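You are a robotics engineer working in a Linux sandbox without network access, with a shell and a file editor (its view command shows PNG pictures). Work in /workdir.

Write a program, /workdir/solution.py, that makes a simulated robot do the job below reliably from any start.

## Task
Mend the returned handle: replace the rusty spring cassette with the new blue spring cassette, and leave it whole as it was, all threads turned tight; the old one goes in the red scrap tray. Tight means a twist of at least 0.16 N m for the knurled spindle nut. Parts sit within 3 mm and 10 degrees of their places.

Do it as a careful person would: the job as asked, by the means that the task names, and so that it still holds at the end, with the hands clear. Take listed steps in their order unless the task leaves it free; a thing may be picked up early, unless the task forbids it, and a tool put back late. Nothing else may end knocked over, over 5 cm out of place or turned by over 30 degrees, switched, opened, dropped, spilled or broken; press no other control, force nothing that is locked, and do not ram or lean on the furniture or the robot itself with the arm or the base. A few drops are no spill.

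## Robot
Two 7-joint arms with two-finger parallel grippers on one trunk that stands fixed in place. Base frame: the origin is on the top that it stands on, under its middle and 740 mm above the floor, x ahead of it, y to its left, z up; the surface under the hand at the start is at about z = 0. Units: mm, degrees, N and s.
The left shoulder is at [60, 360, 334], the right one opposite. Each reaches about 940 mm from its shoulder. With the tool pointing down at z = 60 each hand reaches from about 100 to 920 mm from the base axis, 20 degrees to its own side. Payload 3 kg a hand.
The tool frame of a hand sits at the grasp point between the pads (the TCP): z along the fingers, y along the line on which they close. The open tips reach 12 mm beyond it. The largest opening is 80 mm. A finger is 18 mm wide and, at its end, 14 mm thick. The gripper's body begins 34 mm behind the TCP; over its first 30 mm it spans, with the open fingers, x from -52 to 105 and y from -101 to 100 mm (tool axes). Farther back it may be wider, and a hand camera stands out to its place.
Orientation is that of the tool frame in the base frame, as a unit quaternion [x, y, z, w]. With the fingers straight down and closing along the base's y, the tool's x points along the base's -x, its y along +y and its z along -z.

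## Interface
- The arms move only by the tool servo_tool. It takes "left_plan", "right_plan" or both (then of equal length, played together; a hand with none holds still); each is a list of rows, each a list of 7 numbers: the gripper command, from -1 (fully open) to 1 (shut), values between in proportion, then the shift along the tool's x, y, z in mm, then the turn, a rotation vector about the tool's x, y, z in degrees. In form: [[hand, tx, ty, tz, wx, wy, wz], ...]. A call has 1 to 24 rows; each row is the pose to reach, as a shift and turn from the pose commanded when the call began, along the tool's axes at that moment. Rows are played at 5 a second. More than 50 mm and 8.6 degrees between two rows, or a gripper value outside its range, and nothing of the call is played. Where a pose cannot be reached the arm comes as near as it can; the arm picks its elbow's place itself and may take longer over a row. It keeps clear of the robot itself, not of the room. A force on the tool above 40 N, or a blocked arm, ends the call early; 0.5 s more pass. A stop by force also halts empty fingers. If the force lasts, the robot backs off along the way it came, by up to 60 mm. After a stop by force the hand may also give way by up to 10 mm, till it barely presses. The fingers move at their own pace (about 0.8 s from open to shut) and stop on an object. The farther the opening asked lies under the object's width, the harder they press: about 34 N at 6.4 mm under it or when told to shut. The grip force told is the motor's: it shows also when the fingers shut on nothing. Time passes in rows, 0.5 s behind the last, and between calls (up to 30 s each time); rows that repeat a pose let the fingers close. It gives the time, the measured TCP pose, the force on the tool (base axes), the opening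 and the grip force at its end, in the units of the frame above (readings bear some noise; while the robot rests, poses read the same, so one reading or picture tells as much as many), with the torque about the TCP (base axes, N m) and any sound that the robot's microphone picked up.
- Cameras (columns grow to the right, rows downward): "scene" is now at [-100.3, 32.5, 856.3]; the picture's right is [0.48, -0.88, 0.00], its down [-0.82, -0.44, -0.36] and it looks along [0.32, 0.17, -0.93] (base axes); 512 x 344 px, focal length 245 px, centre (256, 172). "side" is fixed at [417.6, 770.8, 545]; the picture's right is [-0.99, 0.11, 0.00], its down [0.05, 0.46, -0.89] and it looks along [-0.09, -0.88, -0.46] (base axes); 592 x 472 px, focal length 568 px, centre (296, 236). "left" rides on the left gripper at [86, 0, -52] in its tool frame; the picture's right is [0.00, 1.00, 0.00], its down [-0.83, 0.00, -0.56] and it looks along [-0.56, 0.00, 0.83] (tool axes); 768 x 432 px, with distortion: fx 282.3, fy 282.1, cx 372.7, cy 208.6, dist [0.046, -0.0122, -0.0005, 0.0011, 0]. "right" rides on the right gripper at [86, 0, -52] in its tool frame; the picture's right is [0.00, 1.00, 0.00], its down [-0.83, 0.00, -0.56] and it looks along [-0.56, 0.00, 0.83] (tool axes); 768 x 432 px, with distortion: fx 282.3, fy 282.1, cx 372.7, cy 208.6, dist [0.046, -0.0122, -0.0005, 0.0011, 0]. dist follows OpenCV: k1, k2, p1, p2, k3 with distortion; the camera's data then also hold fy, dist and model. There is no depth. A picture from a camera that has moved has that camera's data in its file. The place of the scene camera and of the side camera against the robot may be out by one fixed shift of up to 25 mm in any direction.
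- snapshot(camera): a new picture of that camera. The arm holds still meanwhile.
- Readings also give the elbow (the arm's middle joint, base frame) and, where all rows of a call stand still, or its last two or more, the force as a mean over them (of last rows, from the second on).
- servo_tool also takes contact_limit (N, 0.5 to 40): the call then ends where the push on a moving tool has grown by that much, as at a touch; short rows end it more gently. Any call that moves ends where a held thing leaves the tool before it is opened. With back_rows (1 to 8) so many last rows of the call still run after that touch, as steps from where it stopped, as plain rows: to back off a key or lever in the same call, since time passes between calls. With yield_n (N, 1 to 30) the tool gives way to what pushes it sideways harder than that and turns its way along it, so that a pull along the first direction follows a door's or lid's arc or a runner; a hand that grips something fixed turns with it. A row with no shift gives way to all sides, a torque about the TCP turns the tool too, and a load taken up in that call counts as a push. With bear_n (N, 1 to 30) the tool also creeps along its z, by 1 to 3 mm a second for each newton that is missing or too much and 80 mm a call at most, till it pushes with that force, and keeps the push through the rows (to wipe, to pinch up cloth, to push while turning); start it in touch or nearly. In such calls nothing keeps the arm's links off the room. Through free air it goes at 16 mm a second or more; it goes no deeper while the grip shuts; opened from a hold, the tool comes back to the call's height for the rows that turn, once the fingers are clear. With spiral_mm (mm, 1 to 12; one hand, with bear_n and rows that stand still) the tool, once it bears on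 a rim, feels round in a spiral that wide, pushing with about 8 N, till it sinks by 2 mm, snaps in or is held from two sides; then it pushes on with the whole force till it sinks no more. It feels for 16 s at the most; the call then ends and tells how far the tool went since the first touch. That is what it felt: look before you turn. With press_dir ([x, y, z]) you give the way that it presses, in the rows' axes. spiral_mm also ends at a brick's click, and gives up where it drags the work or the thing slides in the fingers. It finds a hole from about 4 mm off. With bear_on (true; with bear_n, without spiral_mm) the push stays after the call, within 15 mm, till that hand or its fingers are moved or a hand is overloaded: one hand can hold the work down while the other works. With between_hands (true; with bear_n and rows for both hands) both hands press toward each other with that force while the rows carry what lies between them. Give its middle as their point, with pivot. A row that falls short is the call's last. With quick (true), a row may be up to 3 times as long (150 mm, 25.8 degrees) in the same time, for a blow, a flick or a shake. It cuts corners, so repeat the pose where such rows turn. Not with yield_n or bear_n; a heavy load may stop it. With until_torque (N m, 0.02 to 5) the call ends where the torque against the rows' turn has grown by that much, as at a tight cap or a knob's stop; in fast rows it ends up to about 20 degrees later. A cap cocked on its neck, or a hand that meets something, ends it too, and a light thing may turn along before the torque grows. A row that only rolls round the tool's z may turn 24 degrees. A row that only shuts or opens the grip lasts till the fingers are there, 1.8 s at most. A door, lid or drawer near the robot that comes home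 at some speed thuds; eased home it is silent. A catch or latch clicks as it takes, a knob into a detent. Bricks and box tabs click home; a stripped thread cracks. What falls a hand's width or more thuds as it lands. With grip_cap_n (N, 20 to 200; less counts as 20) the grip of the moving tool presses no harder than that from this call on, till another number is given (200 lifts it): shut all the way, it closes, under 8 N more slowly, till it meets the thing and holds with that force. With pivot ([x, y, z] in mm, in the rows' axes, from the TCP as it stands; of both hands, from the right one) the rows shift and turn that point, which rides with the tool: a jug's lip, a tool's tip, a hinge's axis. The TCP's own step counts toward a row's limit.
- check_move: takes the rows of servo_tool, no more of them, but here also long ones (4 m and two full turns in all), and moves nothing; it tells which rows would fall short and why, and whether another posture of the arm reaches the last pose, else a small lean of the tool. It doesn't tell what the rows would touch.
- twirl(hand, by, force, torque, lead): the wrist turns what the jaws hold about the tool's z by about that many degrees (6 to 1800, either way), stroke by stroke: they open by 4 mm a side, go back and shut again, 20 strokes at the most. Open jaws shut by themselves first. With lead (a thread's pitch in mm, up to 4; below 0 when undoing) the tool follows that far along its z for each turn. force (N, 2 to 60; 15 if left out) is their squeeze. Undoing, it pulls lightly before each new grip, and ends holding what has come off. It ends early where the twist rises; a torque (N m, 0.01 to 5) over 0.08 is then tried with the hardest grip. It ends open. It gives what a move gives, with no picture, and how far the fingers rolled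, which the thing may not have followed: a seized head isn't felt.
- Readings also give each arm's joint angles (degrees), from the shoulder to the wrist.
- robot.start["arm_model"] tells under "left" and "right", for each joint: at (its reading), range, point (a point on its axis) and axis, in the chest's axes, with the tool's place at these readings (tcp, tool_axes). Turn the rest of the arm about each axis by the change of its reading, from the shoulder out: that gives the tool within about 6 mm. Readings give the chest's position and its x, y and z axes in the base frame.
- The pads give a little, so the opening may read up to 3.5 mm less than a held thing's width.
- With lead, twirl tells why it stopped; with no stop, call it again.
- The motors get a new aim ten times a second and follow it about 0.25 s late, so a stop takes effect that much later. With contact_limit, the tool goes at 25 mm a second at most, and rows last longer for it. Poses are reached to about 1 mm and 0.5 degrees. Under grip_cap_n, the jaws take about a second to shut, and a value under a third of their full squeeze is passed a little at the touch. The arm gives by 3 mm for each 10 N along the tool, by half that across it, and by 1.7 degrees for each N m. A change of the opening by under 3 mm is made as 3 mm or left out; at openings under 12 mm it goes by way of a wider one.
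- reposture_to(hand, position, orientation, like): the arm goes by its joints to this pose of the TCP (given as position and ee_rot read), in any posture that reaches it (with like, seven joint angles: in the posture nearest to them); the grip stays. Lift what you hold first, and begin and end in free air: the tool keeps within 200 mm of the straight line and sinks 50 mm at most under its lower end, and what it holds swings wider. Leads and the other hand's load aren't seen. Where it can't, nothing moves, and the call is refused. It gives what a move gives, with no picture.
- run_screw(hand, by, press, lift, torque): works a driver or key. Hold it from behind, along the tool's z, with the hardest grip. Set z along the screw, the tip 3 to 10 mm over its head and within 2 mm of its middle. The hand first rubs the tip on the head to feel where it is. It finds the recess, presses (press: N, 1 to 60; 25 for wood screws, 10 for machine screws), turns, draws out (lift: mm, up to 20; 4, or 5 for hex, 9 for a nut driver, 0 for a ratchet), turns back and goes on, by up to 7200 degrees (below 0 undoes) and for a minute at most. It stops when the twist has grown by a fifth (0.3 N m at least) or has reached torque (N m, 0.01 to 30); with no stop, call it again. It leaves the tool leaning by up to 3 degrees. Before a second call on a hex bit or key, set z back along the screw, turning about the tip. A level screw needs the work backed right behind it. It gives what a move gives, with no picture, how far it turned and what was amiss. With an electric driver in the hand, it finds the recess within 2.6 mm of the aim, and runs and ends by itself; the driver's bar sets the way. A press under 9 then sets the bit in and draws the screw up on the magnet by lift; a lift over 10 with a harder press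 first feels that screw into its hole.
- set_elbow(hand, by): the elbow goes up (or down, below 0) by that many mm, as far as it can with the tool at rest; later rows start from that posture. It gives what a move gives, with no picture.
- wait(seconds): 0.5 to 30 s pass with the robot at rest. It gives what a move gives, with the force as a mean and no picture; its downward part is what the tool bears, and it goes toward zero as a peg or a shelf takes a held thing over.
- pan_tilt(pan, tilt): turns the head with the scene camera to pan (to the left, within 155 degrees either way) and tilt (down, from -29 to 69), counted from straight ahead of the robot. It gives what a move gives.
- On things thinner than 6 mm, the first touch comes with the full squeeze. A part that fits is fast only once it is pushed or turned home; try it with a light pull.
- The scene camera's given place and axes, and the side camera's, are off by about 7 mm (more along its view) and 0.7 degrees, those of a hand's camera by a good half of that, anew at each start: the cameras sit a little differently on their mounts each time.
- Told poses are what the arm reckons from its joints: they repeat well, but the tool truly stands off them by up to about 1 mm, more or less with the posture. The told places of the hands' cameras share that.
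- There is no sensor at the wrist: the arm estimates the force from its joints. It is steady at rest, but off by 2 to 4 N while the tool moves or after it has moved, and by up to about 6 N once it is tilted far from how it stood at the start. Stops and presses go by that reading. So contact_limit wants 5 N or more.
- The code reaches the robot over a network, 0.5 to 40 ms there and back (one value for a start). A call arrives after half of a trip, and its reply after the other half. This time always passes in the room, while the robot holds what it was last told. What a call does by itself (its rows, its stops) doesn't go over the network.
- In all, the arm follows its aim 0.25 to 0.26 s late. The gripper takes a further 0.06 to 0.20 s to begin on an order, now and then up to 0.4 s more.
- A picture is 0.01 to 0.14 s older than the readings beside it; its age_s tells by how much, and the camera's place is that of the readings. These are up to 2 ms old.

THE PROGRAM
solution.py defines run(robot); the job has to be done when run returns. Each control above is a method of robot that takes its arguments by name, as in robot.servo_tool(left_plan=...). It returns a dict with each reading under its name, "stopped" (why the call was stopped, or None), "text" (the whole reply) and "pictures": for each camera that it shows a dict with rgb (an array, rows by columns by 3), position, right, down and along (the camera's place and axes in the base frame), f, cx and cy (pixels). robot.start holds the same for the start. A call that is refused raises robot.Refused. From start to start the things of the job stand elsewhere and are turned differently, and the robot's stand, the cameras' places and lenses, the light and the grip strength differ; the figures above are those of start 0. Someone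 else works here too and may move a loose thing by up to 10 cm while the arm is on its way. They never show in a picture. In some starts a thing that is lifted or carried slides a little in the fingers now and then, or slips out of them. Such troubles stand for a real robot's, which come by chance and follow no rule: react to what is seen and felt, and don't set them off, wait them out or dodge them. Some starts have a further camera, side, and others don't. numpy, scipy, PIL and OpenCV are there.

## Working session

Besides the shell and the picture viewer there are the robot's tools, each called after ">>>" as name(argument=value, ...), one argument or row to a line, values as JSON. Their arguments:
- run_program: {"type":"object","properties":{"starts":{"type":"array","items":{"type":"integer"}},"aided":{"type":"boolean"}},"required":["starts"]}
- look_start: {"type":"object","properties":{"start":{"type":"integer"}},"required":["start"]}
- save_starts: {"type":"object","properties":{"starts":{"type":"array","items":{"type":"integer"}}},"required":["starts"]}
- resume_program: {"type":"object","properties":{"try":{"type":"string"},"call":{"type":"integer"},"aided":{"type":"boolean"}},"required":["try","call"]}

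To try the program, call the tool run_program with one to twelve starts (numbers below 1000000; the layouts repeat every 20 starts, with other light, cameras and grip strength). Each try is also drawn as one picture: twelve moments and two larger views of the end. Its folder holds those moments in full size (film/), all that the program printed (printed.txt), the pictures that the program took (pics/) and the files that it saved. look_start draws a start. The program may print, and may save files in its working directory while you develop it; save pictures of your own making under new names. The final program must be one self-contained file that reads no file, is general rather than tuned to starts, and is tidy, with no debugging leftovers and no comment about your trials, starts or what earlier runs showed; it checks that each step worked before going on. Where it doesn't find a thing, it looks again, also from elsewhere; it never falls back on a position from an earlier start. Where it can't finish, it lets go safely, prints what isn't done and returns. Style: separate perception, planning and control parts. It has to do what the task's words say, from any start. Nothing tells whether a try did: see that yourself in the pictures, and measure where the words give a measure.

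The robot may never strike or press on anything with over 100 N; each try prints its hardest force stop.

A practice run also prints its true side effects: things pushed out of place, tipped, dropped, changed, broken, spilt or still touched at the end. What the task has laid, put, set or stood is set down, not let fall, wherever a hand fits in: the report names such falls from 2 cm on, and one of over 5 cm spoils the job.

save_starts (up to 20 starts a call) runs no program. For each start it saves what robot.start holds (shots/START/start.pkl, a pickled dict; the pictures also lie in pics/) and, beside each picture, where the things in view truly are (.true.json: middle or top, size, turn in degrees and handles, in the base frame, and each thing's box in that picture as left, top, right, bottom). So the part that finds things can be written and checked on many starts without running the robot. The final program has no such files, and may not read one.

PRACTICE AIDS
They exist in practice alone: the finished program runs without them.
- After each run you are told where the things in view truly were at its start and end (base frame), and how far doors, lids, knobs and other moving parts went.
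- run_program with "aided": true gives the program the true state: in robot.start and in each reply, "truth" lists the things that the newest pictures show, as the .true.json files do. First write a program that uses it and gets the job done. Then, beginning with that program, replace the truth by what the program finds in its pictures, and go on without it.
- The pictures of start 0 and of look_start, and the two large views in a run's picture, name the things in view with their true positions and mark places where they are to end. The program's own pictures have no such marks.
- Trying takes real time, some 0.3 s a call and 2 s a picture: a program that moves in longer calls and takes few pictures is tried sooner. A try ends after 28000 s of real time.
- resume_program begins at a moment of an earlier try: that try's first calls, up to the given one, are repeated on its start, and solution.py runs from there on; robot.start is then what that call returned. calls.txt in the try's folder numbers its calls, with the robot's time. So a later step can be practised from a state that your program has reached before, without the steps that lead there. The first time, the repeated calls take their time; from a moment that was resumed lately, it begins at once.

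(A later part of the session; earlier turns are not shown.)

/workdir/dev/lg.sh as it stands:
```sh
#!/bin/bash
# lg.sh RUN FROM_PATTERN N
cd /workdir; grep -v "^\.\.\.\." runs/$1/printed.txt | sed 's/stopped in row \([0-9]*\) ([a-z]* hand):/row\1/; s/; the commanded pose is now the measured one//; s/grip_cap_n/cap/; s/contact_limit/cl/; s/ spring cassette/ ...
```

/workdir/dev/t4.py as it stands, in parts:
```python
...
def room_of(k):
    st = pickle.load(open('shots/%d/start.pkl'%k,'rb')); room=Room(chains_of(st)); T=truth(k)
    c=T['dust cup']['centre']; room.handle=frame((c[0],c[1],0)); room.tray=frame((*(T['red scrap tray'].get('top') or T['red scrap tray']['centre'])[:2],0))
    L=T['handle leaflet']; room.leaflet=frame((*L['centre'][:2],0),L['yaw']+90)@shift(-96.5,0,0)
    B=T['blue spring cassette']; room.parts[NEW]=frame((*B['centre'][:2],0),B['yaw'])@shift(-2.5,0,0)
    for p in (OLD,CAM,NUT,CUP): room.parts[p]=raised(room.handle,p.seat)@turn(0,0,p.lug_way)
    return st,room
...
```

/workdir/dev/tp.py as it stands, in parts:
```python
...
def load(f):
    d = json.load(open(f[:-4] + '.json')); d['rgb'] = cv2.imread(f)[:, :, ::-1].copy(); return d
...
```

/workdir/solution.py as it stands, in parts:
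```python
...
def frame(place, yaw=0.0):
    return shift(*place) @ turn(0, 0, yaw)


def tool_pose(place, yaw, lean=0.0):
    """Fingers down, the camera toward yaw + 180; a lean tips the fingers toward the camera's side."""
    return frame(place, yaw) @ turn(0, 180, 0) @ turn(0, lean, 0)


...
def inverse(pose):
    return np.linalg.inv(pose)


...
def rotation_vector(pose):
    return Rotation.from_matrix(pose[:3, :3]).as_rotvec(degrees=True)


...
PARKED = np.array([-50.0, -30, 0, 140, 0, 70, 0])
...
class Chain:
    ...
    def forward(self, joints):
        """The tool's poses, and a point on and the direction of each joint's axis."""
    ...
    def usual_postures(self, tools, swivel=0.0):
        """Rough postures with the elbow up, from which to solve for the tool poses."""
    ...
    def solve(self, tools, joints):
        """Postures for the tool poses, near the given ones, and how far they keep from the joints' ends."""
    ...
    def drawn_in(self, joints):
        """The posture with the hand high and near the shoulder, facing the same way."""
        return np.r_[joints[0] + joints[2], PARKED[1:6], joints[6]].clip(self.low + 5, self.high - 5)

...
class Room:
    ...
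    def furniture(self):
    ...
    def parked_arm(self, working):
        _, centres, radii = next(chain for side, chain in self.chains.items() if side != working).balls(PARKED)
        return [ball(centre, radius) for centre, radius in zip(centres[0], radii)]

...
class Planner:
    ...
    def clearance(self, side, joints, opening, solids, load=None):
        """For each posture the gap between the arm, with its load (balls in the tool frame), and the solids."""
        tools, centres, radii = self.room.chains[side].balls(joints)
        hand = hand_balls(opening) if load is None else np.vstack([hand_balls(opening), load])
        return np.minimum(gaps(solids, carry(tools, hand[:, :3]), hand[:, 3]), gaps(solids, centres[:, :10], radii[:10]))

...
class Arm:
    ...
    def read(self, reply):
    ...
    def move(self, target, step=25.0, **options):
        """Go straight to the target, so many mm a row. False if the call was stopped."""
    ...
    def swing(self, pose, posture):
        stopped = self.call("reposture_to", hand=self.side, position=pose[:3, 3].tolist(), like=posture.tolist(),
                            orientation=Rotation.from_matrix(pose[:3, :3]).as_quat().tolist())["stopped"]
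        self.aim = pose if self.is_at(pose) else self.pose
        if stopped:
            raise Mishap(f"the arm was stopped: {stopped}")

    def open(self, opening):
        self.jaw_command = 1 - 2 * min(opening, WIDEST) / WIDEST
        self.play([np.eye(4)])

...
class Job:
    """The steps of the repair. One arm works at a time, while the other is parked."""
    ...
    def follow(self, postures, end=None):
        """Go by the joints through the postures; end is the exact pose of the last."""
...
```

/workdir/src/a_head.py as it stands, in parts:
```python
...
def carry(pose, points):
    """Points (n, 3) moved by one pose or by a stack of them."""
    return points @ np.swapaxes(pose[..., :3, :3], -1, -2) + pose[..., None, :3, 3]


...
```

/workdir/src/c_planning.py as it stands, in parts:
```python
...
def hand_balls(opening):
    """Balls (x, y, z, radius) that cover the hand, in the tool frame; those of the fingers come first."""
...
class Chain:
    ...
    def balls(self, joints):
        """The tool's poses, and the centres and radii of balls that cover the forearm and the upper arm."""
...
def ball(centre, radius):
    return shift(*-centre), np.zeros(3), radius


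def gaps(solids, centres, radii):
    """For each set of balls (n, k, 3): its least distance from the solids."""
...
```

```bash
cd /workdir && cat dev/tp.py dev/t4.py; cat runs/016_start2/calls.txt | sed -n 95,110p | cut -c1-330; grep -n -i "refus" runs/016_start*/calls.txt | cut -c1-400 | head
```

```text
import sys, json, glob, time
exec(open('/workdir/src/a_head.py').read() + open('/workdir/src/b_perception.py').read() + open('/workdir/src/c_planning.py').read())
np.set_printoptions(suppress=True, linewidth=200, precision=2)
def load(f):
    d = json.load(open(f[:-4] + '.json')); d['rgb'] = cv2.imread(f)[:, :, ::-1].copy(); return d
def xyz(p): return None if p is None else np.r_[p[:3, 3], heading(p)].round(2)
def overlay(view, outline, pose, k=4, half=70):
    pts = view.project(view.seen_edges(outline, pose)[0]); c = pts.mean(0).astype(int)
    im = np.clip(255 * (view.rgb / 1.3) ** .7, 0, 255).astype(np.uint8)
    im = cv2.copyMakeBorder(im, 400, 400, 400, 400, 0); c = np.clip(c, -200, 900)
    im = cv2.resize(im[c[1] + 400 - half:c[1] + 400 + half, c[0] + 400 - half:c[0] + 400 + half], None, fx=k, fy=k, interpolation=cv2.INTER_CUBIC)
    for p in pts: cv2.circle(im, tuple(((p - c + half + .5) * k - .5).round().astype(int).tolist()), 1, (0, 255, 0), -1)
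    return im
def sheet(ims, cols, out='v/a.png'):
    h = max(i.shape[0] for i in ims); w = max(i.shape[1] for i in ims)
    W = np.zeros((h * ((len(ims) + cols - 1) // cols), w * cols, 3), np.uint8)
    for n, i in enumerate(ims): W[n // cols * h:n // cols * h + i.shape[0], n % cols * w:n % cols * w + i.shape[1]] = i
    cv2.imwrite('/workdir/' + out, W[:, :, ::-1])

import pickle
def chains_of(start):
    chest = shift(*start['chest position']); chest[:3, :3] = np.array(start['chest axes']).T
    return {s: Chain(start['arm_model'][s], chest) for s in ('left', 'right')}
exec(open('/workdir/dev/tp.py').read())
def truth(k):
    T={}
    for f in glob.glob('shots/%d/pics/*.true.json'%k):
        for t in json.load(open(f))['things']: T[t['name']]=t
    return T
def room_of(k):
    st = pickle.load(open('shots/%d/start.pkl'%k,'rb')); room=Room(chains_of(st)); T=truth(k)
    c=T['dust cup']['centre']; room.handle=frame((c[0],c[1],0)); room.tray=frame((*(T['red scrap tray'].get('top') or T['red scrap tray']['centre'])[:2],0))
    L=T['handle leaflet']; room.leaflet=frame((*L['centre'][:2],0),L['yaw']+90)@shift(-96.5,0,0)
    B=T['blue spring cassette']; room.parts[NEW]=frame((*B['centre'][:2],0),B['yaw'])@shift(-2.5,0,0)
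    for p in (OLD,CAM,NUT,CUP): room.parts[p]=raised(room.handle,p.seat)@turn(0,0,p.lug_way)
    return st,room
def desc(T): return '(%.0f,%.0f,%.0f y%.0f l%.0f)'%(*T[:3,3],wrap(heading(T)+180),tilt(T))
if __name__=='__main__':
  for k in map(int,sys.argv[1:]):
    st,room=room_of(k); P=Planner(room); t=time.time(); fit=P.fitter(); print('==',k,fit,xyz(room.handle),'leaf',xyz(room.leaflet), 'new',xyz(room.parts[NEW]))
    for part,goal in [(CUP,lambda:P.bench(CUP)),(NUT,lambda:P.plate(NUT,60)),(CAM,lambda:P.plate(CAM,-62)),(OLD,P.tray),(NEW,lambda:P.spindle(NEW)),(CAM,lambda:P.spindle(CAM)),(NUT,lambda:P.spindle(NUT)),(CUP,lambda:P.spindle(CUP))]:
        g=goal()
        for n in range(3):
            t=time.time(); leg=P.next_leg(part,g,fit)
            if leg is None: print('   NONE',part.name); break
            src=leg.tool(room.parts[part]); c,q=P.stances(leg.side,src[None],leg.opening,part)
            c2,place,q2=P.best_place(leg.side,part,leg.grip,leg.goal,q[0]); room.parts.pop(part)
            way=P.route(leg.side,q[0],q2,part.opening); room.parts[part]=place
            if part in (NEW,OLD,CUP) or leg.cost>1 or way is None: print('   %-5s %-5s %.1f'%(part.name[:5],leg.side,leg.cost),desc(src),round(leg.aside),'->',desc(place@leg.grip),q[0].round(),q2.round(),'hops',way and len(way),'%.1fs'%(time.time()-t))
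            if leg.goal is g: break
95 342.9 s reposture_to
96 343.8 s reposture_to
97 343.8 s snapshot
98 345.8 s reposture_to
99 345.8 s snapshot
100 347.7 s reposture_to
101 349.6 s reposture_to
102 349.6 s snapshot
103 352.9 s reposture_to
104 352.9 s snapshot
105 354.7 s reposture_to
106 356.6 s reposture_to
107 356.6 s snapshot
108 360.6 s reposture_to
109 364.4 s reposture_to
110 364.4 s snapshot
```

```bash
cd /workdir && dev/lg.sh 016_start7 "#104 " 22 200; dev/lg.sh 016_start2 "#138 " 25 200;  dev/lg.sh 016_start2 "Done: take off the stop cam" 22 200
```

```text
   #104 353s r servo1  (420.0 320.2 90.4 y-30.0 t0.1) f[-0.7 -2.2 -0.7] op57.0/0  
   #105 354s r servo2  (421.4 319.9 55.8 y-29.4 t0.1) f[-0.2 -0.9 -0.4] op57.0/0  
   #106 357s r servo9 {'cl': 10} (421.6 319.5 15.7 y-29.5 t0.1) f[ 0.9 -0.4  0.4] op57.0/0  
   #107 358s r servo3 {'cap': 40.0} (421.4 319.5 15.6 y-29.5 t0.1) f[ 0.7 -0.6  0.5] op36.9/34  
   #108 look right 
  inhand rusty (422.3 318.7 -0.5 y-29.4 t0.6) d_tool [-1.2  -0.3   0.52] rot [-0.   -0.62  0.1 ] px 1.06 share 0.63 TRUE [422.0, 318.0, 7.0] y-29.0 t0
   #109 359s r servo2  (421.1 319.1 59.5 y-29.5 t0.1) f[ 0.7  0.  -1.2] op36.9/34  
   #110 360s r repos  (421.3 319.3 149.8 y-29.5 t0.1) q[62, 53, 0, 64, 0, 63, 92] f[ 1.1 -0.3 -2.2] op36.9/34  dq 0
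rusty: reposture_to was refused: it found no way there; nothing moved; trying again
   #112 361s r servo1  (421.3 319.0 149.9 y-29.4 t0.1) f[ 1.1  0.4 -1.8] op36.9/34  
rusty: reposture_to was refused: it found no way there; nothing moved; trying again
   #114 362s r servo1  (421.3 319.0 149.8 y-29.4 t0.1) f[ 1.1  0.5 -1.7] op36.9/34  
rusty: reposture_to was refused: it found no way there; nothing moved; trying again
   #116 363s r servo1  (421.3 319.0 149.8 y-29.4 t0.1) f[ 1.1  0.4 -1.7] op36.9/34  
rusty: reposture_to was refused: it found no way there; nothing moved; trying again
   #118 364s r servo1  (421.3 319.0 149.8 y-29.4 t0.1) f[ 1.1  0.4 -1.7] op36.9/34  
rusty: reposture_to was refused: it found no way there; nothing moved; trying again
   #120 365s r servo1  (421.3 319.0 149.8 y-29.4 t0.1) f[ 1.2  0.4 -1.7] op36.9/34  
rusty: reposture_to was refused: it found no way there; nothing moved; trying again
   #122 366s r servo1  (421.3 319.0 149.8 y-29.4 t0.1) f[ 1.2  0.4 -1.7] op36.9/34  
rusty: reposture_to was refused: it found no way there; nothing moved; trying again
   #124 367s r servo1  (421.3 319.0 149.8 y-29.4 t0.1) f[ 1.2  0.4 -1.8] op36.9/34  
rusty: reposture_to was refused: it found no way there; nothing moved; trying again
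   #138 look left 
  find blue 520 (180.5 -261.2 0.0 y-33.5 t0.0) share 1.00 TRUE [184.0, -262.0, 7.0] y-34.0 t0 0.5s
  find blue 520 (250.0 0.0 4.0 y0.0 t0.0) share 0.00 TRUE [184.0, -262.0, 7.0] y-34.0 t0 0.2s
  find blue 520 (292.2 -100.6 8.0 y-139.4 t0.0) share 0.10 TRUE [184.0, -262.0, 7.0] y-34.0 t0 0.3s
  find blue 520 (219.3 -112.6 80.0 y-136.2 t0.0) share 0.11 TRUE [184.0, -262.0, 7.0] y-34.0 t0 0.2s
  spindle blue (249.9 -20.4 77.0 y0.3 t0.0) dz -3.0 share 0.00 TRUE [184.0, -262.0, 7.0] y-34.0 t0
  leg blue ('left', '(184.8 -262.6 18.8 y-18.5 t30.0)', 'aside 0', 'relay', 'cost 5.0') 2.8s
blue: reposture_to was refused: it found no way there; nothing moved; trying again
   #140 412s l servo1  (212.1 -225.2 189.3 y45.2 t34.1) f[1.9 0.  0.7] op79.9/0  
   #141 414s l servo4  (241.8 -195.1 250.9 y45.2 t34.1) f[ 1.2 -0.4 -0.6] op79.9/0  
   #142 414s l servo1  (241.6 -195.3 250.7 y45.2 t34.1) f[ 1.2 -0.5 -0.6] op79.9/0  
   #143 415s l repos  (210.3 -231.1 189.4 y45.2 t34.1) q[55, 18, 17, 122, 48, 35, 77] f[ 2.  -0.6  1.6] op79.9/0  dq 2
   #144 look left 
  find blue 520 (180.9 -261.0 0.0 y-34.0 t0.0) share 1.00 TRUE [184.0, -262.0, 7.0] y-34.0 t0 0.5s
  find blue 520 (250.0 0.0 4.0 y0.0 t0.0) share 0.00 TRUE [184.0, -262.0, 7.0] y-34.0 t0 0.2s
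  find blue 520 (210.2 -64.0 8.0 y-118.3 t0.0) share 0.13 TRUE [184.0, -262.0, 7.0] y-34.0 t0 0.3s
  find blue 520 (219.5 -113.6 80.0 y-143.0 t0.0) share 0.11 TRUE [184.0, -262.0, 7.0] y-34.0 t0 0.2s
  spindle blue (249.9 -20.4 77.0 y0.3 t0.0) dz -3.0 share 0.00 TRUE [184.0, -262.0, 7.0] y-34.0 t0
  leg blue ('left', '(185.2 -262.5 18.8 y-19.0 t30.0)', 'aside 0', 'relay', 'cost 5.0') 2.9s
blue: reposture_to was refused: it found no way there; nothing moved; trying again
   #146 421s l servo1  (210.3 -231.2 189.4 y45.2 t34.1) f[ 1.9 -0.6  1.6] op79.9/0  
   #147 423s l servo4  (239.9 -201.5 251.5 y45.2 t34.1) f[-0.4 -0.8 -0.1] op79.9/0  
   #148 424s l servo1  (239.9 -201.4 251.5 y45.2 t34.1) f[-0.3 -0.7 -0.1] op79.9/0  
   #149 425s l repos  (210.5 -231.8 188.9 y45.3 t34.1) q[55, 19, 17, 121, 48, 35, 77] f[1.8 0.8 1.2] op79.9/0  dq 3
   #150 look left 
  find blue 520 (180.7 -260.9 0.0 y-33.2 t0.0) share 1.00 TRUE [184.0, -262.0, 7.0] y-34.0 t0 0.5s
Done: take off the stop cam
  leg rusty ('left', '(250.0 -21.9 96.9 y-89.7 t10.0)', 'aside 0', 'relay', 'cost 3.8') 6.0s
   #75 310s l servo2  (250.4 -34.5 171.0 y-89.7 t9.8) f[ 2.6 -1.4 -0.8] op46.7/0  
   #76 look left 
  spindle rusty (249.9 -20.4 80.9 y-90.7 t0.0) dz 0.9 share 0.77 TRUE [250.0, -22.0, 87.0] y-90.0 t0
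   #77 311s l servo1  (250.5 -34.6 170.8 y-89.6 t9.9) f[ 2.6 -1.3 -0.8] op57.8/0  
   #78 312s l servo2  (249.6 -28.8 136.1 y-90.5 t10.1) f[ 0.8 -0.8  0.5] op57.8/0  
   #79 314s l servo9 {'cl': 10} (249.5 -21.8 97.7 y-90.5 t10.0) f[ 1.4 -0.3  4.7] op57.8/0  
   #80 316s l servo3 {'cap': 40.0} (250.0 -22.0 97.6 y-90.4 t9.9) f[1.7 0.1 5.9] op36.7/31  
   #81 look left 
  inhand rusty (249.4 -19.7 80.2 y-92.8 t0.1) d_tool [ 0.68 -0.59 -0.06] rot [-0.   0.1 -2.1] px 2.18 share 0.44 TRUE [250.0, -23.0, 87.0] y-90.0 t0
   #82 318s l servo8  (250.0 -21.2 141.5 y-90.4 t9.9) f[1.2 1.  0.7] op36.7/31  
   #83 320s l repos  (381.2 240.1 149.7 y0.3 t9.8) q[19, -10, 0, 160, 5, 39, 16] f[ 2.4 -0.7  0.1] op36.7/31  dq 0
   #84 321s l repos  (381.6 240.0 62.6 y0.2 t9.8) q[20, 8, 1, 160, 9, 22, 12] f[ 0.3  0.5 -0.2] op36.7/31  dq 1
   #85 look left 
  inhand rusty (379.9 240.2 44.1 y0.5 t1.8) d_tool [-0.75  0.83  0.93] rot [ 0.03 -1.77  2.71] px 3.48 share 0.75 TRUE [382.0, 240.0, 52.0] y0.0 t0
   #86 325s l servo16 {'cl': 6} (382.2 239.9 17.2 y0.2 t9.8) f[0.6 0.5 0.5] op36.7/30 row16 TOUCH 
   #87 326s l servo1  (382.2 239.9 17.2 y0.2 t9.8) f[0.7 0.5 0.9] op57.8/0  
   #88 328s l servo4  (394.1 240.3 91.4 y0.2 t9.8) f[ 0.6  0.  -1.5] op57.8/0  
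   #89 look left 
  leg rusty ('right', '(380.0 240.0 15.5 y0.0 t0.0)', 'aside 0', 'direct', 'cost 0.0') 3.6s
   #90 332s l repos  (393.5 240.5 150.3 y0.2 t9.8) q[19, -8, 0, 158, 5, 40, 15] f[ 0.1 -0.4  0.5] op57.8/0  dq 0
   #91 335s l repos  (439.7 460.8 262.8 y24.4 t4.9) q[-15, -19, -1, 149, 2, 54, 7] f[ 0.9 -0.8  0. ] op57.8/0  dq 0
```

View /workdir/runs/016_start2/film.png

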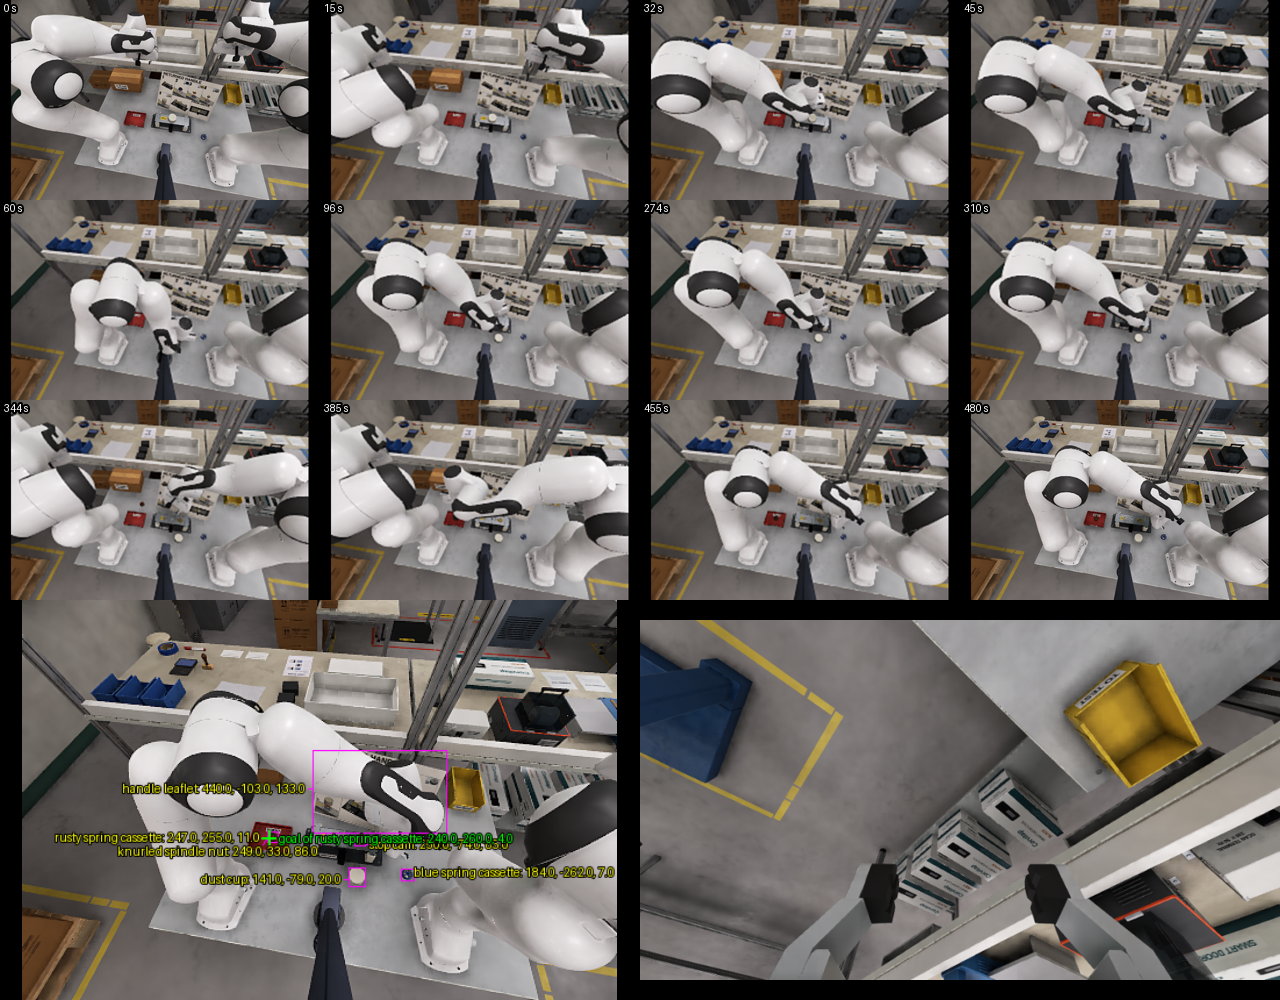

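```bash
cd /workdir && cat dev/x1.py; cat > dev/x2.py <<'EOF'

def run(robot):
    import pickle
    job = Job(robot); room = job.room; P = job.planner
    rng = np.random.default_rng(int(robot.start['left_position'][0] * 10))
    for side in ("left", "right"):
        job.arm = job.arms[side]
        job.follow([room.chains[side].drawn_in(job.arm.joints), PARKED])
    room.handle = frame((2000, 0, 0))
    out = []
    for side in ("left", "right"):
        arm = job.arm = job.arms[side]; ch = room.chains[side]; s = 1 if side == 'left' else -1
        solids = room.furniture()[:9] + room.parked_arm(side)
        home = ch.solve(*(lambda T: (T, ch.usual_postures(T)))(tool_pose((330, -s * 50, 260), 0)[None]))[0][0]
        job.follow([home])
        n = 0
        while n < 70:
            kind = rng.integers(3)
            place = (rng.uniform(40, 330), -s * rng.uniform(120, 330), rng.uniform(170, 260)) if kind else (rng.uniform(20, 200), rng.uniform(-200, 200), rng.uniform(170, 260))
            T = tool_pose(place, rng.uniform(0, 360), rng.choice([0, 0, 10, 30]))[None]
            q, slack = ch.solve(T, ch.usual_postures(T, rng.choice([0, 0, -45, 45])))
            if slack[0] < 8: continue
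            path = np.linspace(home, q[0], 30)
            gap = P.clearance(side, path, 80, solids)
            if not 3 < gap.min() < 70 or gap[-1] > gap.min() + 2: continue
            n += 1
            try:
                r = robot.reposture_to(hand=side, position=T[0, :3, 3].tolist(), like=q[0].tolist(), orientation=Rotation.from_matrix(T[0, :3, :3]).as_quat().tolist())
                arm.read(r); ok = 'ok'; got = arm.joints.copy()
                try:
                    arm.swing(ch.forward(home)[0][0], home)
                except Mishap as m:
                    ok = 'noback'; arm.aim = arm.pose; arm.move(ch.forward(home)[0][0]); arm.swing(ch.forward(home)[0][0], home)
            except robot.Refused as e:
                ok = str(e); got = None
                rest = inverse(arm.aim) @ T[0]
                ok += ' || ' + robot.check_move(**{side + '_plan': [[-1, *rest[:3, 3], *rotation_vector(rest)]]})['text'][:300].replace('\n', ' ')
            out.append((side, T[0], q[0], got, ok))
            print(side, np.round(place), q[0].round(), 'gap %.0f' % gap[-1], None if got is None else np.abs(got - q[0]).max().round(), ok)
            pickle.dump(out, open('probe.pkl', 'wb'))
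        job.follow([ch.drawn_in(arm.joints), PARKED])
EOF
cat src/*.py dev/x2.py > solution.py
```

```text
def run(robot):
    arm = Arm(robot, 'left')
    def nut():
        rep = robot.snapshot(camera='left'); t = [t for t in rep['truth'] if 'nut' in t['name']][0]; return t['yaw']
    upright = tool_pose((299.9, -19.9, 115.8), heading(arm.pose) + 180)
    for grip, rate in ((0, 8), (0, 4), (1, 8), (1, 4)):
        for tq in ((0.12, 0.16, 0.2, 0.25) if not grip else (0.2, 0.25, 0.3, 0.4, 0.5)):
            res = []
            for i in range(4):
                arm.open(NUT.opening - 10)
                arm.reach(upright @ turn(0, 0, -20 + 4 * i))
                if grip: arm.shut()
                y0 = heading(arm.pose)
                done = arm.play([turn(0, 0, a) for a in np.arange(rate, 41, rate)], until_torque=tq)
                res.append('--' if done else '%.0f' % wrap(y0 - heading(arm.pose)))
            print('grip', grip, 'rate', rate, 'tq', tq, res, nut() if grip else '')
```

>>> run_program(
  starts=[2,7],
)

```text
start 2: the program ran to its end; ended at 670 s after 300 calls; force stops 0; side effects: none; picture: runs/019_start2/film.png
truly, at the start (base frame, mm): blue spring cassette middle [184.0, -262.0, 7.0], turned -34.0 degrees; dust cup middle [250.0, -20.0, 100.0], turned -90.0 degrees; red scrap tray top [240.0, 260.0, 4.0], turned -90.0 degrees; returns carton middle [570.0, 410.0, 65.0], turned -88.0 degrees; foam block middle [820.0, 340.0, 130.0]; handle leaflet middle [440.0, -103.0, 133.0], turned -100.0 degrees; test bin middle [570.0, -500.0, 38.0], turned -93.0 degrees; red scrap tray middle [240.0, 260.0, 13.0], turned -90.0 degrees
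truly, at the end (base frame, mm): blue spring cassette middle [184.0, -262.0, 7.0], turned -34.0 degrees; dust cup middle [250.0, -20.0, 100.0], turned -90.0 degrees; red scrap tray top [240.0, 260.0, 4.0], turned -90.0 degrees
: the arm would meet the robot's body; short by 91.0 mm and 55.0 degrees; no clear posture reaches the last pose from here; it does with the tool turned by [-7.0, 13.0, 0.0] degrees about the base axes)
right [137. 186. 175.] [121.  17. -40. 126.  17.  42. 110.] gap 22 None it found no way there; nothing moved || every row is in reach
right [233. 179. 179.] [ 72.  15.  -0. 123.   0.  42.  92.] gap 70 2.0 ok
right [165. 125. 203.] [  33.    3.   45.  137.   -3.   41. -195.] gap 55 5.0 ok
right [282. 279. 209.] [  73.   26.   -2.  104.   -7.   42. -143.] gap 13 4.0 ok
right [289. 217. 231.] [ 79.  31.  -5.  90. -20.  81. -42.] gap 23 None it found no way there; nothing moved || every row is in reach
right [ 63.  47. 238.] [136. -23. -47. 151. -23.  48.  67.] gap 5 5.0 ok
right [122. 145. 249.] [ 87.   3.  -2. 126.  -8.  58. -38.] gap 31 2.0 ok
right [163. 130. 232.] [ 63.   6.   6. 127.  31.  62.  51.] gap 50 2.0 ok
right [ 49. 122. 239.] [  91.   -4.   -0.  138.   -0.   46. -190.] gap 10 None it found no way there; nothing moved || right hand would fall short: row 1 (row 1: the arm would meet the robot's body; short by 70.0 mm and 19.0 degrees; another posture of the arm reaches the last pose)
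right [298. 231. 238.] [ 105.   21.  -39.  113.   21.   42. -201.] gap 43 7.0 ok
right [119.  77. 209.] [ 77.  -4.   3. 142.  11.  49.  44.] gap 62 10.0 ok
right [198. 236. 200.] [114.  25. -39. 112.  20.  50. -66.] gap 7 None it found no way there; nothing moved || right hand would fall short: row 1 (row 1: the arm would meet the other arm; short by 13.0 mm and 7.0 degrees; no clear posture reaches the last pose from here; it does with the tool turned by [-10.0, 12.0, 0.0] degrees about the base axes)
right [ 43. 110. 238.] [ 92.  -6.  -0. 140.  -0.  45.  -6.] gap 3 None it found no way there; nothing moved || right hand would fall short: row 1 (row 1: the arm would meet the robot's body; short by 3.0 mm and 1.0 degrees; another posture of the arm reaches the last pose)
right [306. 253. 235.] [ 101.   31.  -39.   98.   22.   59. -146.] gap 69 6.0 ok
right [ 58. 176. 256.] [ 89.   8.   1. 118.   2.  64.  11.] gap 5 None it found no way there; nothing moved || right hand would fall short: row 1 (row 1: the arm would meet the other arm; short by 16.0 mm and 4.0 degrees; no clear posture reaches the last pose from here; it does with the tool turned by [13.0, 8.0, -2.0] degrees about the base axes)
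right [251. 206. 172.] [108.  25. -38. 116.  22.  46. -73.] gap 56 4.0 ok

start 7: the program ran to its end; ended at 677 s after 300 calls; force stops 0; side effects: none; picture: runs/019_start7/film.png
truly, at the start (base frame, mm): blue spring cassette middle [293.0, -276.0, 7.0], turned -120.0 degrees; dust cup middle [300.0, -20.0, 100.0], turned -90.0 degrees; red scrap tray top [290.0, 260.0, 4.0], turned -90.0 degrees; handle leaflet middle [520.0, 1.0, 133.0], turned -94.0 degrees; returns carton middle [620.0, 410.0, 65.0], turned -88.0 degrees; foam block middle [870.0, 340.0, 130.0]; red scrap tray middle [290.0, 260.0, 13.0], turned -90.0 degrees
truly, at the end (base frame, mm): blue spring cassette middle [293.0, -276.0, 7.0], turned -120.0 degrees; dust cup middle [300.0, -20.0, 100.0], turned -90.0 degrees; red scrap tray top [290.0, 260.0, 4.0], turned -90.0 degrees
2.    9.   42. -128.] gap 67 5.0 ok
right [185. 133. 205.] [ 65.  16.   4. 116.  19.  73.  31.] gap 35 0.0 ok
right [ 85. 192. 208.] [128.  13. -41. 125.  12.  45. -35.] gap 12 None it found no way there; nothing moved || right hand would fall short: row 1 (row 1: the arm would meet the other arm; short by 21.0 mm and 8.0 degrees; no clear posture reaches the last pose from here; it does with the tool turned by [6.0, 14.0, 0.0] degrees about the base axes)
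right [264. 234. 208.] [61. 34.  5. 88. 19. 81. 40.] gap 65 2.0 ok
right [137. 133. 221.] [ 84.   5.  -1. 129.  -5.  56. -23.] gap 51 1.0 ok
right [270. 263. 233.] [68. 28.  2. 94.  8. 65. 51.] gap 33 2.0 ok
right [268. 228. 224.] [ 29.  27.  44. 107. -10.  55.  88.] gap 34 2.0 ok
right [ 84. 111. 260.] [  38.  -11.   48.  139.   11.   49. -200.] gap 26 3.0 ok
right [257. 250. 224.] [ 76.  22.  -2. 104. -11.  54. -82.] gap 28 1.0 ok
right [226. 139. 229.] [ 72.   4.  -0. 130.  -0.  46.   5.] gap 56 11.0 ok
right [122.  -9. 243.] [ 80. -27.  -0. 160.  -0.  47. -24.] gap 49 0.0 ok
right [ 75. 163. 225.] [132.   5. -44. 131.   5.  45.  -9.] gap 26 9.0 ok
right [198. 157. 214.] [ 75.   7.  -0. 129.  -0.  44.  30.] gap 16 3.0 ok
right [272. 239. 214.] [ 70.  22.  -0. 106.  -0.  52. -52.] gap 58 3.0 ok
right [197. 180. 240.] [ 76.   8.  -0. 123.  -0.  49. -17.] gap 46 1.0 ok
right [113.  72. 238.] [ 98. -11.  -7. 148. -44.  48. -66.] gap 22 5.0 ok
right [ 97. -29. 229.] [ 84. -30.  -0. 165.  -0.  45. -74.] gap 68 0.0 ok
right [141.  79. 256.] [ 85. -17.  -3. 154. -49.  30. -93.] gap 61 2.0 ok
right [112. -39. 173.] [ 78. -17.   1. 163.   7.  44.  23.] gap 43 3.0 ok
right [110.  90. 178.] [118.  16. -40. 124.  20.  74.   8.] gap 37 5.0 ok
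right [107.  71. 214.] [ 73.   4.   4. 131.  19.  71.  27.] gap 61 7.0 ok
right [278. 307. 209.] [60. 43.  6. 74. 23. 78. 58.] gap 39 0.0 ok
right [131. 150. 199.] [125.   7. -43. 133.   8.  41.  54.] gap 7 None it found no way there; nothing moved || right hand would fall short: row 1 (row 1: the arm would meet the other arm; short by 24.0 mm and 2.0 degrees; no clear posture reaches the last pose from here; it does with the tool turned by [14.0, 6.0, 0.0] degrees about the base axes)
right [105.  73. 191.] [131.  -8. -48. 149. -10.  37. -59.] gap 54 5.0 ok
right [285. 193. 202.] [ 69.  22.  -1. 107.  -3.  61. -15.] gap 47 2.0 ok
right [217. 192. 216.] [ 74.  12.  -0. 121.  -0.  47. -52.] gap 53 2.0 ok
right [142.   7. 172.] [ 83. -14.  -3. 163. -65.  29. -64.] gap 37 2.0 ok
```

```bash
cd /workdir && cat > dev/t8.py <<'EOF'
exec(open('/workdir/dev/t4.py').read().split("if __name__")[0])
rows=[]
for k in (2,7):
    st,room=room_of(k)
    for side,T,q,got,ok in pickle.load(open(f'runs/019_start{k}/probe.pkl','rb')):
        ch=room.chains[side]; F=room.furniture(); other=F[6:9] if side=='left' else F[3:6]; own=F[3:6] if side=='left' else F[6:9]
        groups=dict(mast=F[:2],pole=F[2:3],base=other,park=room.parked_arm(side),own=own)
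        tools,c,r=ch.balls(q); H=hand_balls(80); hc=carry(tools,H[:,:3])
        parts=dict(fing=(hc[:,:16],H[:16,3]),body=(hc[:,16:-6],H[16:-6,3]),cam=(hc[:,-6:-3],H[-6:-3,3]),wr=(hc[:,-3:],H[-3:,3]),fore=(c[:,:10],r[:10]))
        g={(a,b):gaps(S,*parts[b])[0] for a,S in groups.items() for b in parts}
        best=sorted(g,key=g.get)[:3]
        rows.append((best[0],g[best[0]],side[0],'OK ' if ok=='ok' else 'NO ' if ok!='noback' else 'NB ',[(b,round(g[b])) for b in best[1:]],ok[45:150] if ok!='ok' else ''))
rows.sort(key=lambda r:(r[0],r[1]))
import itertools
for key,G in itertools.groupby(rows,key=lambda r:r[0]):
    G=list(G); print(key,' '.join(('%d' if r[3]=='OK ' else '[%d]' if r[3]=='NO ' else '<%d>')%r[1] for r in G))
print()
for r in rows:
    if r[3]!='OK ' and r[1]>20: print(r)
EOF
python3 dev/t8.py
```

```text
('mast', 'fing') 65 69
('own', 'fore') 60
('park', 'body') [3] [4] [4] [4] [5] [6] [6] 7 7 [8] [8] [8] [9] 9 [11] [11] 11 [12] 12 [13] [13] 13 [15] 15 16 16 16 17 [17] 18 19 20 20 20 21 23 23 24 24 25 25 26 26 27 27 27 28 28 28 28 29 29 30 30 31 31 31 31 [32] 32 32 32 32 32 33 33 34 34 34 35 35 35 36 37 37 38 38 39 41 41 41 42 42 43 43 44 44 45 45 45 46 46 47 47 48 49 49 50 51 51 51 51 52 52 55 56 57 58 58 59 60 61 61 62 63 64 66 66 66 67 67
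('park', 'cam') [5] [6] [7] [8] [10] [12] [12] 13 [15] [15] [16] 17 [18] 19 19 23 28 30 30 33 33 33 34 35 37 38 39 39 46 46 47 51 54 54 57 61 63 63 64 64 69
('park', 'fore') [3] [8] [9] [9] [18] [22] [23] [33] [39] [42] 52 54 55 57 61 68 68
('park', 'wr') [3] [4] [6] [6] [7] [10] [14] [14] [19] [21] [22] 23 [24] [24] [25] 25 26 27 30 32 37 37 41 45 45 50 51 53 62
('pole', 'body') [6] 8 [10] [15] 18 22 34 34 36 39 40 43 46 48 53 58 63 64 68
('pole', 'cam') 5 18 19 35 52 61
('pole', 'fore') [3] [3] [5] [6] [9] [12] [13] [13] 13 [15] [16] [16] [18] 20 20 [20] 21 23 24 25 25 25 27 29 29 30 [33] 37 37 41 43 46 46 48 50 50 54 58 65 69
('pole', 'wr') 18 35 36 60

(('park', 'body'), np.float64(32.022537075040034), 'l', 'NO ', [(('park', 'fore'), 42), (('pole', 'fore'), 63)], ' row is in reach')
(('park', 'fore'), np.float64(22.331262084176217), 'l', 'NO ', [(('park', 'wr'), 43), (('pole', 'fore'), 50)], ' row is in reach')
(('park', 'fore'), np.float64(23.258902524389384), 'r', 'NO ', [(('park', 'wr'), 29), (('park', 'body'), 36)], ' row is in reach')
(('park', 'fore'), np.float64(33.31438251744265), 'r', 'NO ', [(('park', 'body'), 52), (('pole', 'fore'), 53)], " hand would fall short: row 1 (row 1: the arm would meet the robot's body; short by 113.0 mm and 64.0 deg")
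(('park', 'fore'), np.float64(39.649168041372974), 'l', 'NO ', [(('park', 'wr'), 60), (('park', 'body'), 78)], ' row is in reach')
(('park', 'fore'), np.float64(42.09807629468537), 'r', 'NO ', [(('park', 'wr'), 59), (('pole', 'fore'), 62)], ' row is in reach')
(('park', 'wr'), np.float64(21.585796721208453), 'r', 'NO ', [(('park', 'body'), 23), (('base', 'cam'), 34)], ' row is in reach')
(('park', 'wr'), np.float64(22.100352012487008), 'r', 'NO ', [(('park', 'body'), 30), (('pole', 'fore'), 72)], ' row is in reach')
(('park', 'wr'), np.float64(24.005715319005787), 'l', 'NO ', [(('park', 'body'), 26), (('base', 'wr'), 66)], 'hand would fall short: row 1 (row 1: the arm would meet the other arm; short by 7.0 mm and 4.0 degrees; n')
(('park', 'wr'), np.float64(24.220575726862563), 'l', 'NO ', [(('park', 'fore'), 35), (('park', 'body'), 40)], ' row is in reach')
(('park', 'wr'), np.float64(25.341382826446818), 'r', 'NO ', [(('park', 'fore'), 40), (('park', 'body'), 52)], ' row is in reach')
(('pole', 'fore'), np.float64(20.6062160357408), 'l', 'NO ', [(('park', 'body'), 43), (('pole', 'body'), 56)], ' row is in reach')
(('pole', 'fore'), np.float64(33.636758963473866), 'r', 'NO ', [(('pole', 'body'), 70), (('pole', 'wr'), 87)], " hand would fall short: row 1 (row 1: the arm would meet the robot's body; short by 90.0 mm and 41.0 degr")
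```

```bash
cd /workdir && cat > dev/t9.py <<'EOF'
exec(open('/workdir/dev/t4.py').read().split("if __name__")[0])
def balls(ch, joints):
    poses, points, axes = ch.forward(joints)
    shoulder, elbow, wrist = points[:, 1], points[:, 3], points[:, 5]
    forearm = axes[:, 4] * np.sign(((wrist - elbow) * axes[:, 4]).sum(1, keepdims=True))
    left = axes[:, 5] * np.sign(ch.axes[5, 1]) * SG
    C = [wrist + s * left - d * forearm for s, d, r in FA]
    R = [r for s, d, r in FA]
    C += [elbow + s * axes[:, 3] for s in (-55, 55)]; R += [60, 60]
    C += [shoulder + s * (points[:, 2] - shoulder) for s in (0.35, 0.7)]; R += [62, 62]
    C += [shoulder + s * axes[:, 1] for s in (-72, 72)]; R += [60, 60]
    return poses, np.stack(C, 1), np.array(R, float)
FA = [(0, 0, 55), (78, 0, 52), (85, 60, 42), (70, 120, 42), (30, 180, 55), (0, 240, 60), (0, 310, 60)]
for SG in (1, -1):
  rows=[]
  for k in (2,7):
    st,room=room_of(k)
    for side,T,q,got,ok in pickle.load(open(f'runs/019_start{k}/probe.pkl','rb')):
        ch=room.chains[side]; F=room.furniture(); other=F[6:9] if side=='left' else F[3:6]
        _,c,r=balls(room.chains['left' if side=='right' else 'right'],PARKED)
        groups=dict(mast=F[:2],pole=F[2:3],base=other,park=[ball(a,b) for a,b in zip(c[0],r)])
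        tools,c,r=balls(ch,q); H=hand_balls(80); hc=carry(tools,H[:,:3]); n=len(FA)+2
        parts=dict(body=(hc[:,:-6],H[:-6,3]),cam=(hc[:,-6:-3],H[-6:-3,3]),wr=(hc[:,-3:],H[-3:,3]),fore=(c[:,:n],r[:n]))
        g={(a,b):gaps(S,*parts[b])[0] for a,S in groups.items() for b in parts}
        best=sorted(g,key=g.get)[:3]
        rows.append((best[0],g[best[0]],side[0],'OK ' if ok=='ok' else 'NO '))
  rows.sort(key=lambda r:(r[0],r[1]))
  print('SG',SG)
  for key,G in itertools.groupby(rows,key=lambda r:r[0]):
    print(key,' '.join(('%d' if r[3]=='OK ' else '[%d]')%r[1] for r in G if r[1]<50))
st,room=room_of(2)
for s in ('left','right'): print(room.chains[s].axes.round(2), room.chains[s].points.round(0), room.chains[s].low, room.chains[s].high)
EOF
python3 dev/t9.py
```

```text
SG 1
('mast', 'body') 
('park', 'body') [3] [4] [4] [5] [6] 6 [6] [7] [7] [8] [8] 9 10 [10] [11] [12] [12] 13 14 15 [15] 16 16 16 17 [17] [18] 19 19 19 19 20 21 21 23 24 24 24 25 26 26 26 27 27 27 27 28 29 29 29 29 29 30 30 30 31 31 32 32 32 [32] 32 33 33 33 33 34 34 34 35 35 36 36 [36] 37 38 38 38 40 40 [41] 41 42 42 43 44 44 44 45 [45] 45 46 48 48 48 48 48 49 49
('park', 'cam') [8] [8] [8] [9] [12] 12 [13] [14] [14] [15] [16] [17] 19 24 26 28 30 31 32 32 33 34 35 37 39 39 40 45 48
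('park', 'fore') [-9] [-5] [-3] [8] [16] [22] 32 35 38 40 40 42 46 49
('park', 'wr') [4] [5] [5] [6] [9] [10] [13] [14] [17] [20] [21] [22] 22 [24] [24] [25] 26 26 27 30 32 36 37 [42] 43 45 46
('pole', 'body') [6] 8 [10] [15] 17 [21] 28 [30] 34 36 38 40 40 42 43 44 46 47 48 48
('pole', 'cam') 5 18 35
('pole', 'fore') [-26] [-25] [-21] [-18] [-11] [-9] 0 1 [4] 4 4 [6] 9 [10] 11 14 17 18 21 24 25 25 29 31 33 37 48
('pole', 'wr') 18 35 36 47
SG -1
('base', 'cam') [26]
('mast', 'body') 
('park', 'body') [3] [4] [4] [5] [6] 6 [7] [7] [8] [8] [9] 9 10 [10] [11] [12] [12] [12] 13 14 15 16 16 16 17 [17] [18] 19 19 19 20 21 21 21 23 24 24 24 26 26 26 27 27 28 29 29 29 29 29 30 30 30 31 31 32 32 32 32 33 33 33 33 34 34 34 34 35 35 36 36 37 38 38 38 40 40 41 42 42 [42] 42 44 44 44 45 45 46 48 48 48 48 48 49 49
('park', 'cam') [8] [8] [8] [9] [12] 12 [13] [14] [14] [15] [16] [17] 19 24 26 28 30 31 32 32 33 34 35 37 39 39 40 [41] 45 47 47
('park', 'fore') [-20] [-4] [0] [3] [17] [19] [21] 29 33 34 35 46
('park', 'wr') [4] [5] [5] [9] [10] [13] [14] [16] [20] [21] [22] 22 [24] [25] 26 26 27 [29] 30 32 36 37 43 45
('pole', 'body') 8 18 22 34 36 39 40 43 [45] 46 48
('pole', 'cam') 5 18 19 35 49
('pole', 'fore') [-18] [-15] [-14] [-12] [-11] [-11] [-6] [-5] -1 -1 -1 0 [0] 0 [1] 1 5 6 7 8 8 9 10 [11] 14 16 18 20 20 21 22 25 31 36 39 40 [43] [47]
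('pole', 'wr') 18 23 35 36
[[ 0.    0.   -1.  ]
 [ 0.16  0.99  0.  ]
 [ 0.2  -0.03 -0.98]
 [ 0.28  0.96  0.02]
 [-0.84  0.23  0.49]
 [ 0.26  0.96  0.  ]
 [-0.   -0.    1.  ]] [[ 60. 360. 334.]
 [ 60. 360. 334.]
 [ -3. 370. 644.]
 [ 74. 348. 660.]
 [436. 246. 544.]
 [436. 246. 544.]
 [521. 223. 437.]] [-164.  -99. -164.    6. -164.  -33. -209.] [164.  99. 164. 174. 164. 179. 119.]
[[ 0.    0.    1.  ]
 [-0.06  1.    0.  ]
 [-0.15 -0.01  0.99]
 [-0.11  0.99 -0.01]
 [ 0.93  0.1  -0.35]
 [-0.11  0.99  0.  ]
 [ 0.    0.   -1.  ]] [[  60. -360.  334.]
 [  60. -360.  334.]
 [  12. -363.  646.]
 [  93. -354.  659.]
 [ 479. -311.  603.]
 [ 479. -311.  603.]
 [ 567. -302.  496.]] [-164.  -99. -164.    6. -164.  -33. -209.] [164.  99. 164. 174. 164. 179. 119.]
```

```bash
cd /workdir && sed -i 's/np.sign(ch.axes\[5, 1\]) \* SG/np.sign(ch.axes[5, 1]) * SG * np.sign(ch.shoulder[1])/; s/^st,room=room_of(2)//; s/^for s in (.left.,.right.): print.*//' dev/t9.py && python3 dev/t9.py
```

```text
SG 1
('base', 'cam') [26]
('mast', 'body') 
('park', 'body') [3] [4] [4] [5] [6] 6 [6] [7] [7] [8] [8] [9] 9 10 [10] [11] [12] [12] [12] 13 14 15 [15] 16 16 16 17 [17] [18] 19 19 19 19 20 21 21 21 23 24 24 24 25 26 26 26 27 27 27 27 28 29 29 29 29 29 30 30 30 31 31 32 32 32 [32] 32 33 33 33 33 34 34 34 34 35 35 36 36 [36] 37 38 38 38 40 40 [41] 41 42 42 [42] 42 43 44 44 44 45 [45] 45 46 48 48 48 48 48 49 49
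('park', 'cam') [8] [8] [8] [9] [12] 12 [13] [14] [14] [15] [16] [17] 19 24 26 28 30 31 32 32 33 34 35 37 39 39 40 [41] 45 47 47 48
('park', 'wr') [4] [5] [5] [6] [9] [10] [13] [14] [16] [17] [20] [21] [22] 22 [24] [24] [25] 26 26 27 [29] 30 32 36 37 [42] 43 45 46
('pole', 'body') [6] 8 [10] [15] 17 18 [21] 22 28 [30] 34 34 36 38 39 40 40 42 43 44 [45] 46 47 48 48
('pole', 'cam') 5 18 19 35 49
('pole', 'fore') 21 [43] [47]
('pole', 'wr') 18 23 35 36 47
SG -1
('mast', 'body') 
('park', 'body') [3] [4] [4] [5] [6] 6 [7] [7] [8] [8] 9 10 [10] [11] [12] [12] 13 14 15 16 16 16 17 [17] [18] 19 19 19 20 21 21 23 24 24 24 26 26 26 27 27 28 29 29 29 29 29 30 30 30 31 31 32 32 32 32 33 33 33 33 34 34 34 35 35 36 36 37 38 38 38 40 40 41 42 42 44 44 44 45 45 46 48 48 48 48 48 49 49
('park', 'cam') [8] [8] [8] [9] [12] 12 [13] [14] [14] [15] [16] [17] 19 24 26 28 30 31 32 32 33 34 35 37 39 39 40 45
('park', 'fore') [-20] [-9] [-5] [-4] [-3] [0] [3] [8] [16] [17] [19] [21] [22] 29 32 33 34 35 35 38 40 40 42 46 46 49
('park', 'wr') [4] [5] [5] [9] [10] [13] [14] [20] [21] [22] 22 [24] [25] 26 26 27 30 32 36 37 43 45
('pole', 'body') 8 36 40 43 46 48
('pole', 'cam') 5 18 35
('pole', 'fore') [-26] [-25] [-21] [-18] [-18] [-15] [-14] [-12] [-11] [-11] [-11] [-9] [-6] [-5] -1 -1 -1 0 0 [0] 0 [1] 1 1 [4] 4 4 5 6 [6] 7 8 8 9 9 10 [10] [11] 11 14 14 16 17 18 18 20 20 21 22 24 25 25 25 29 31 31 33 36 37 39 40 48
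('pole', 'wr') 18 35 36
```

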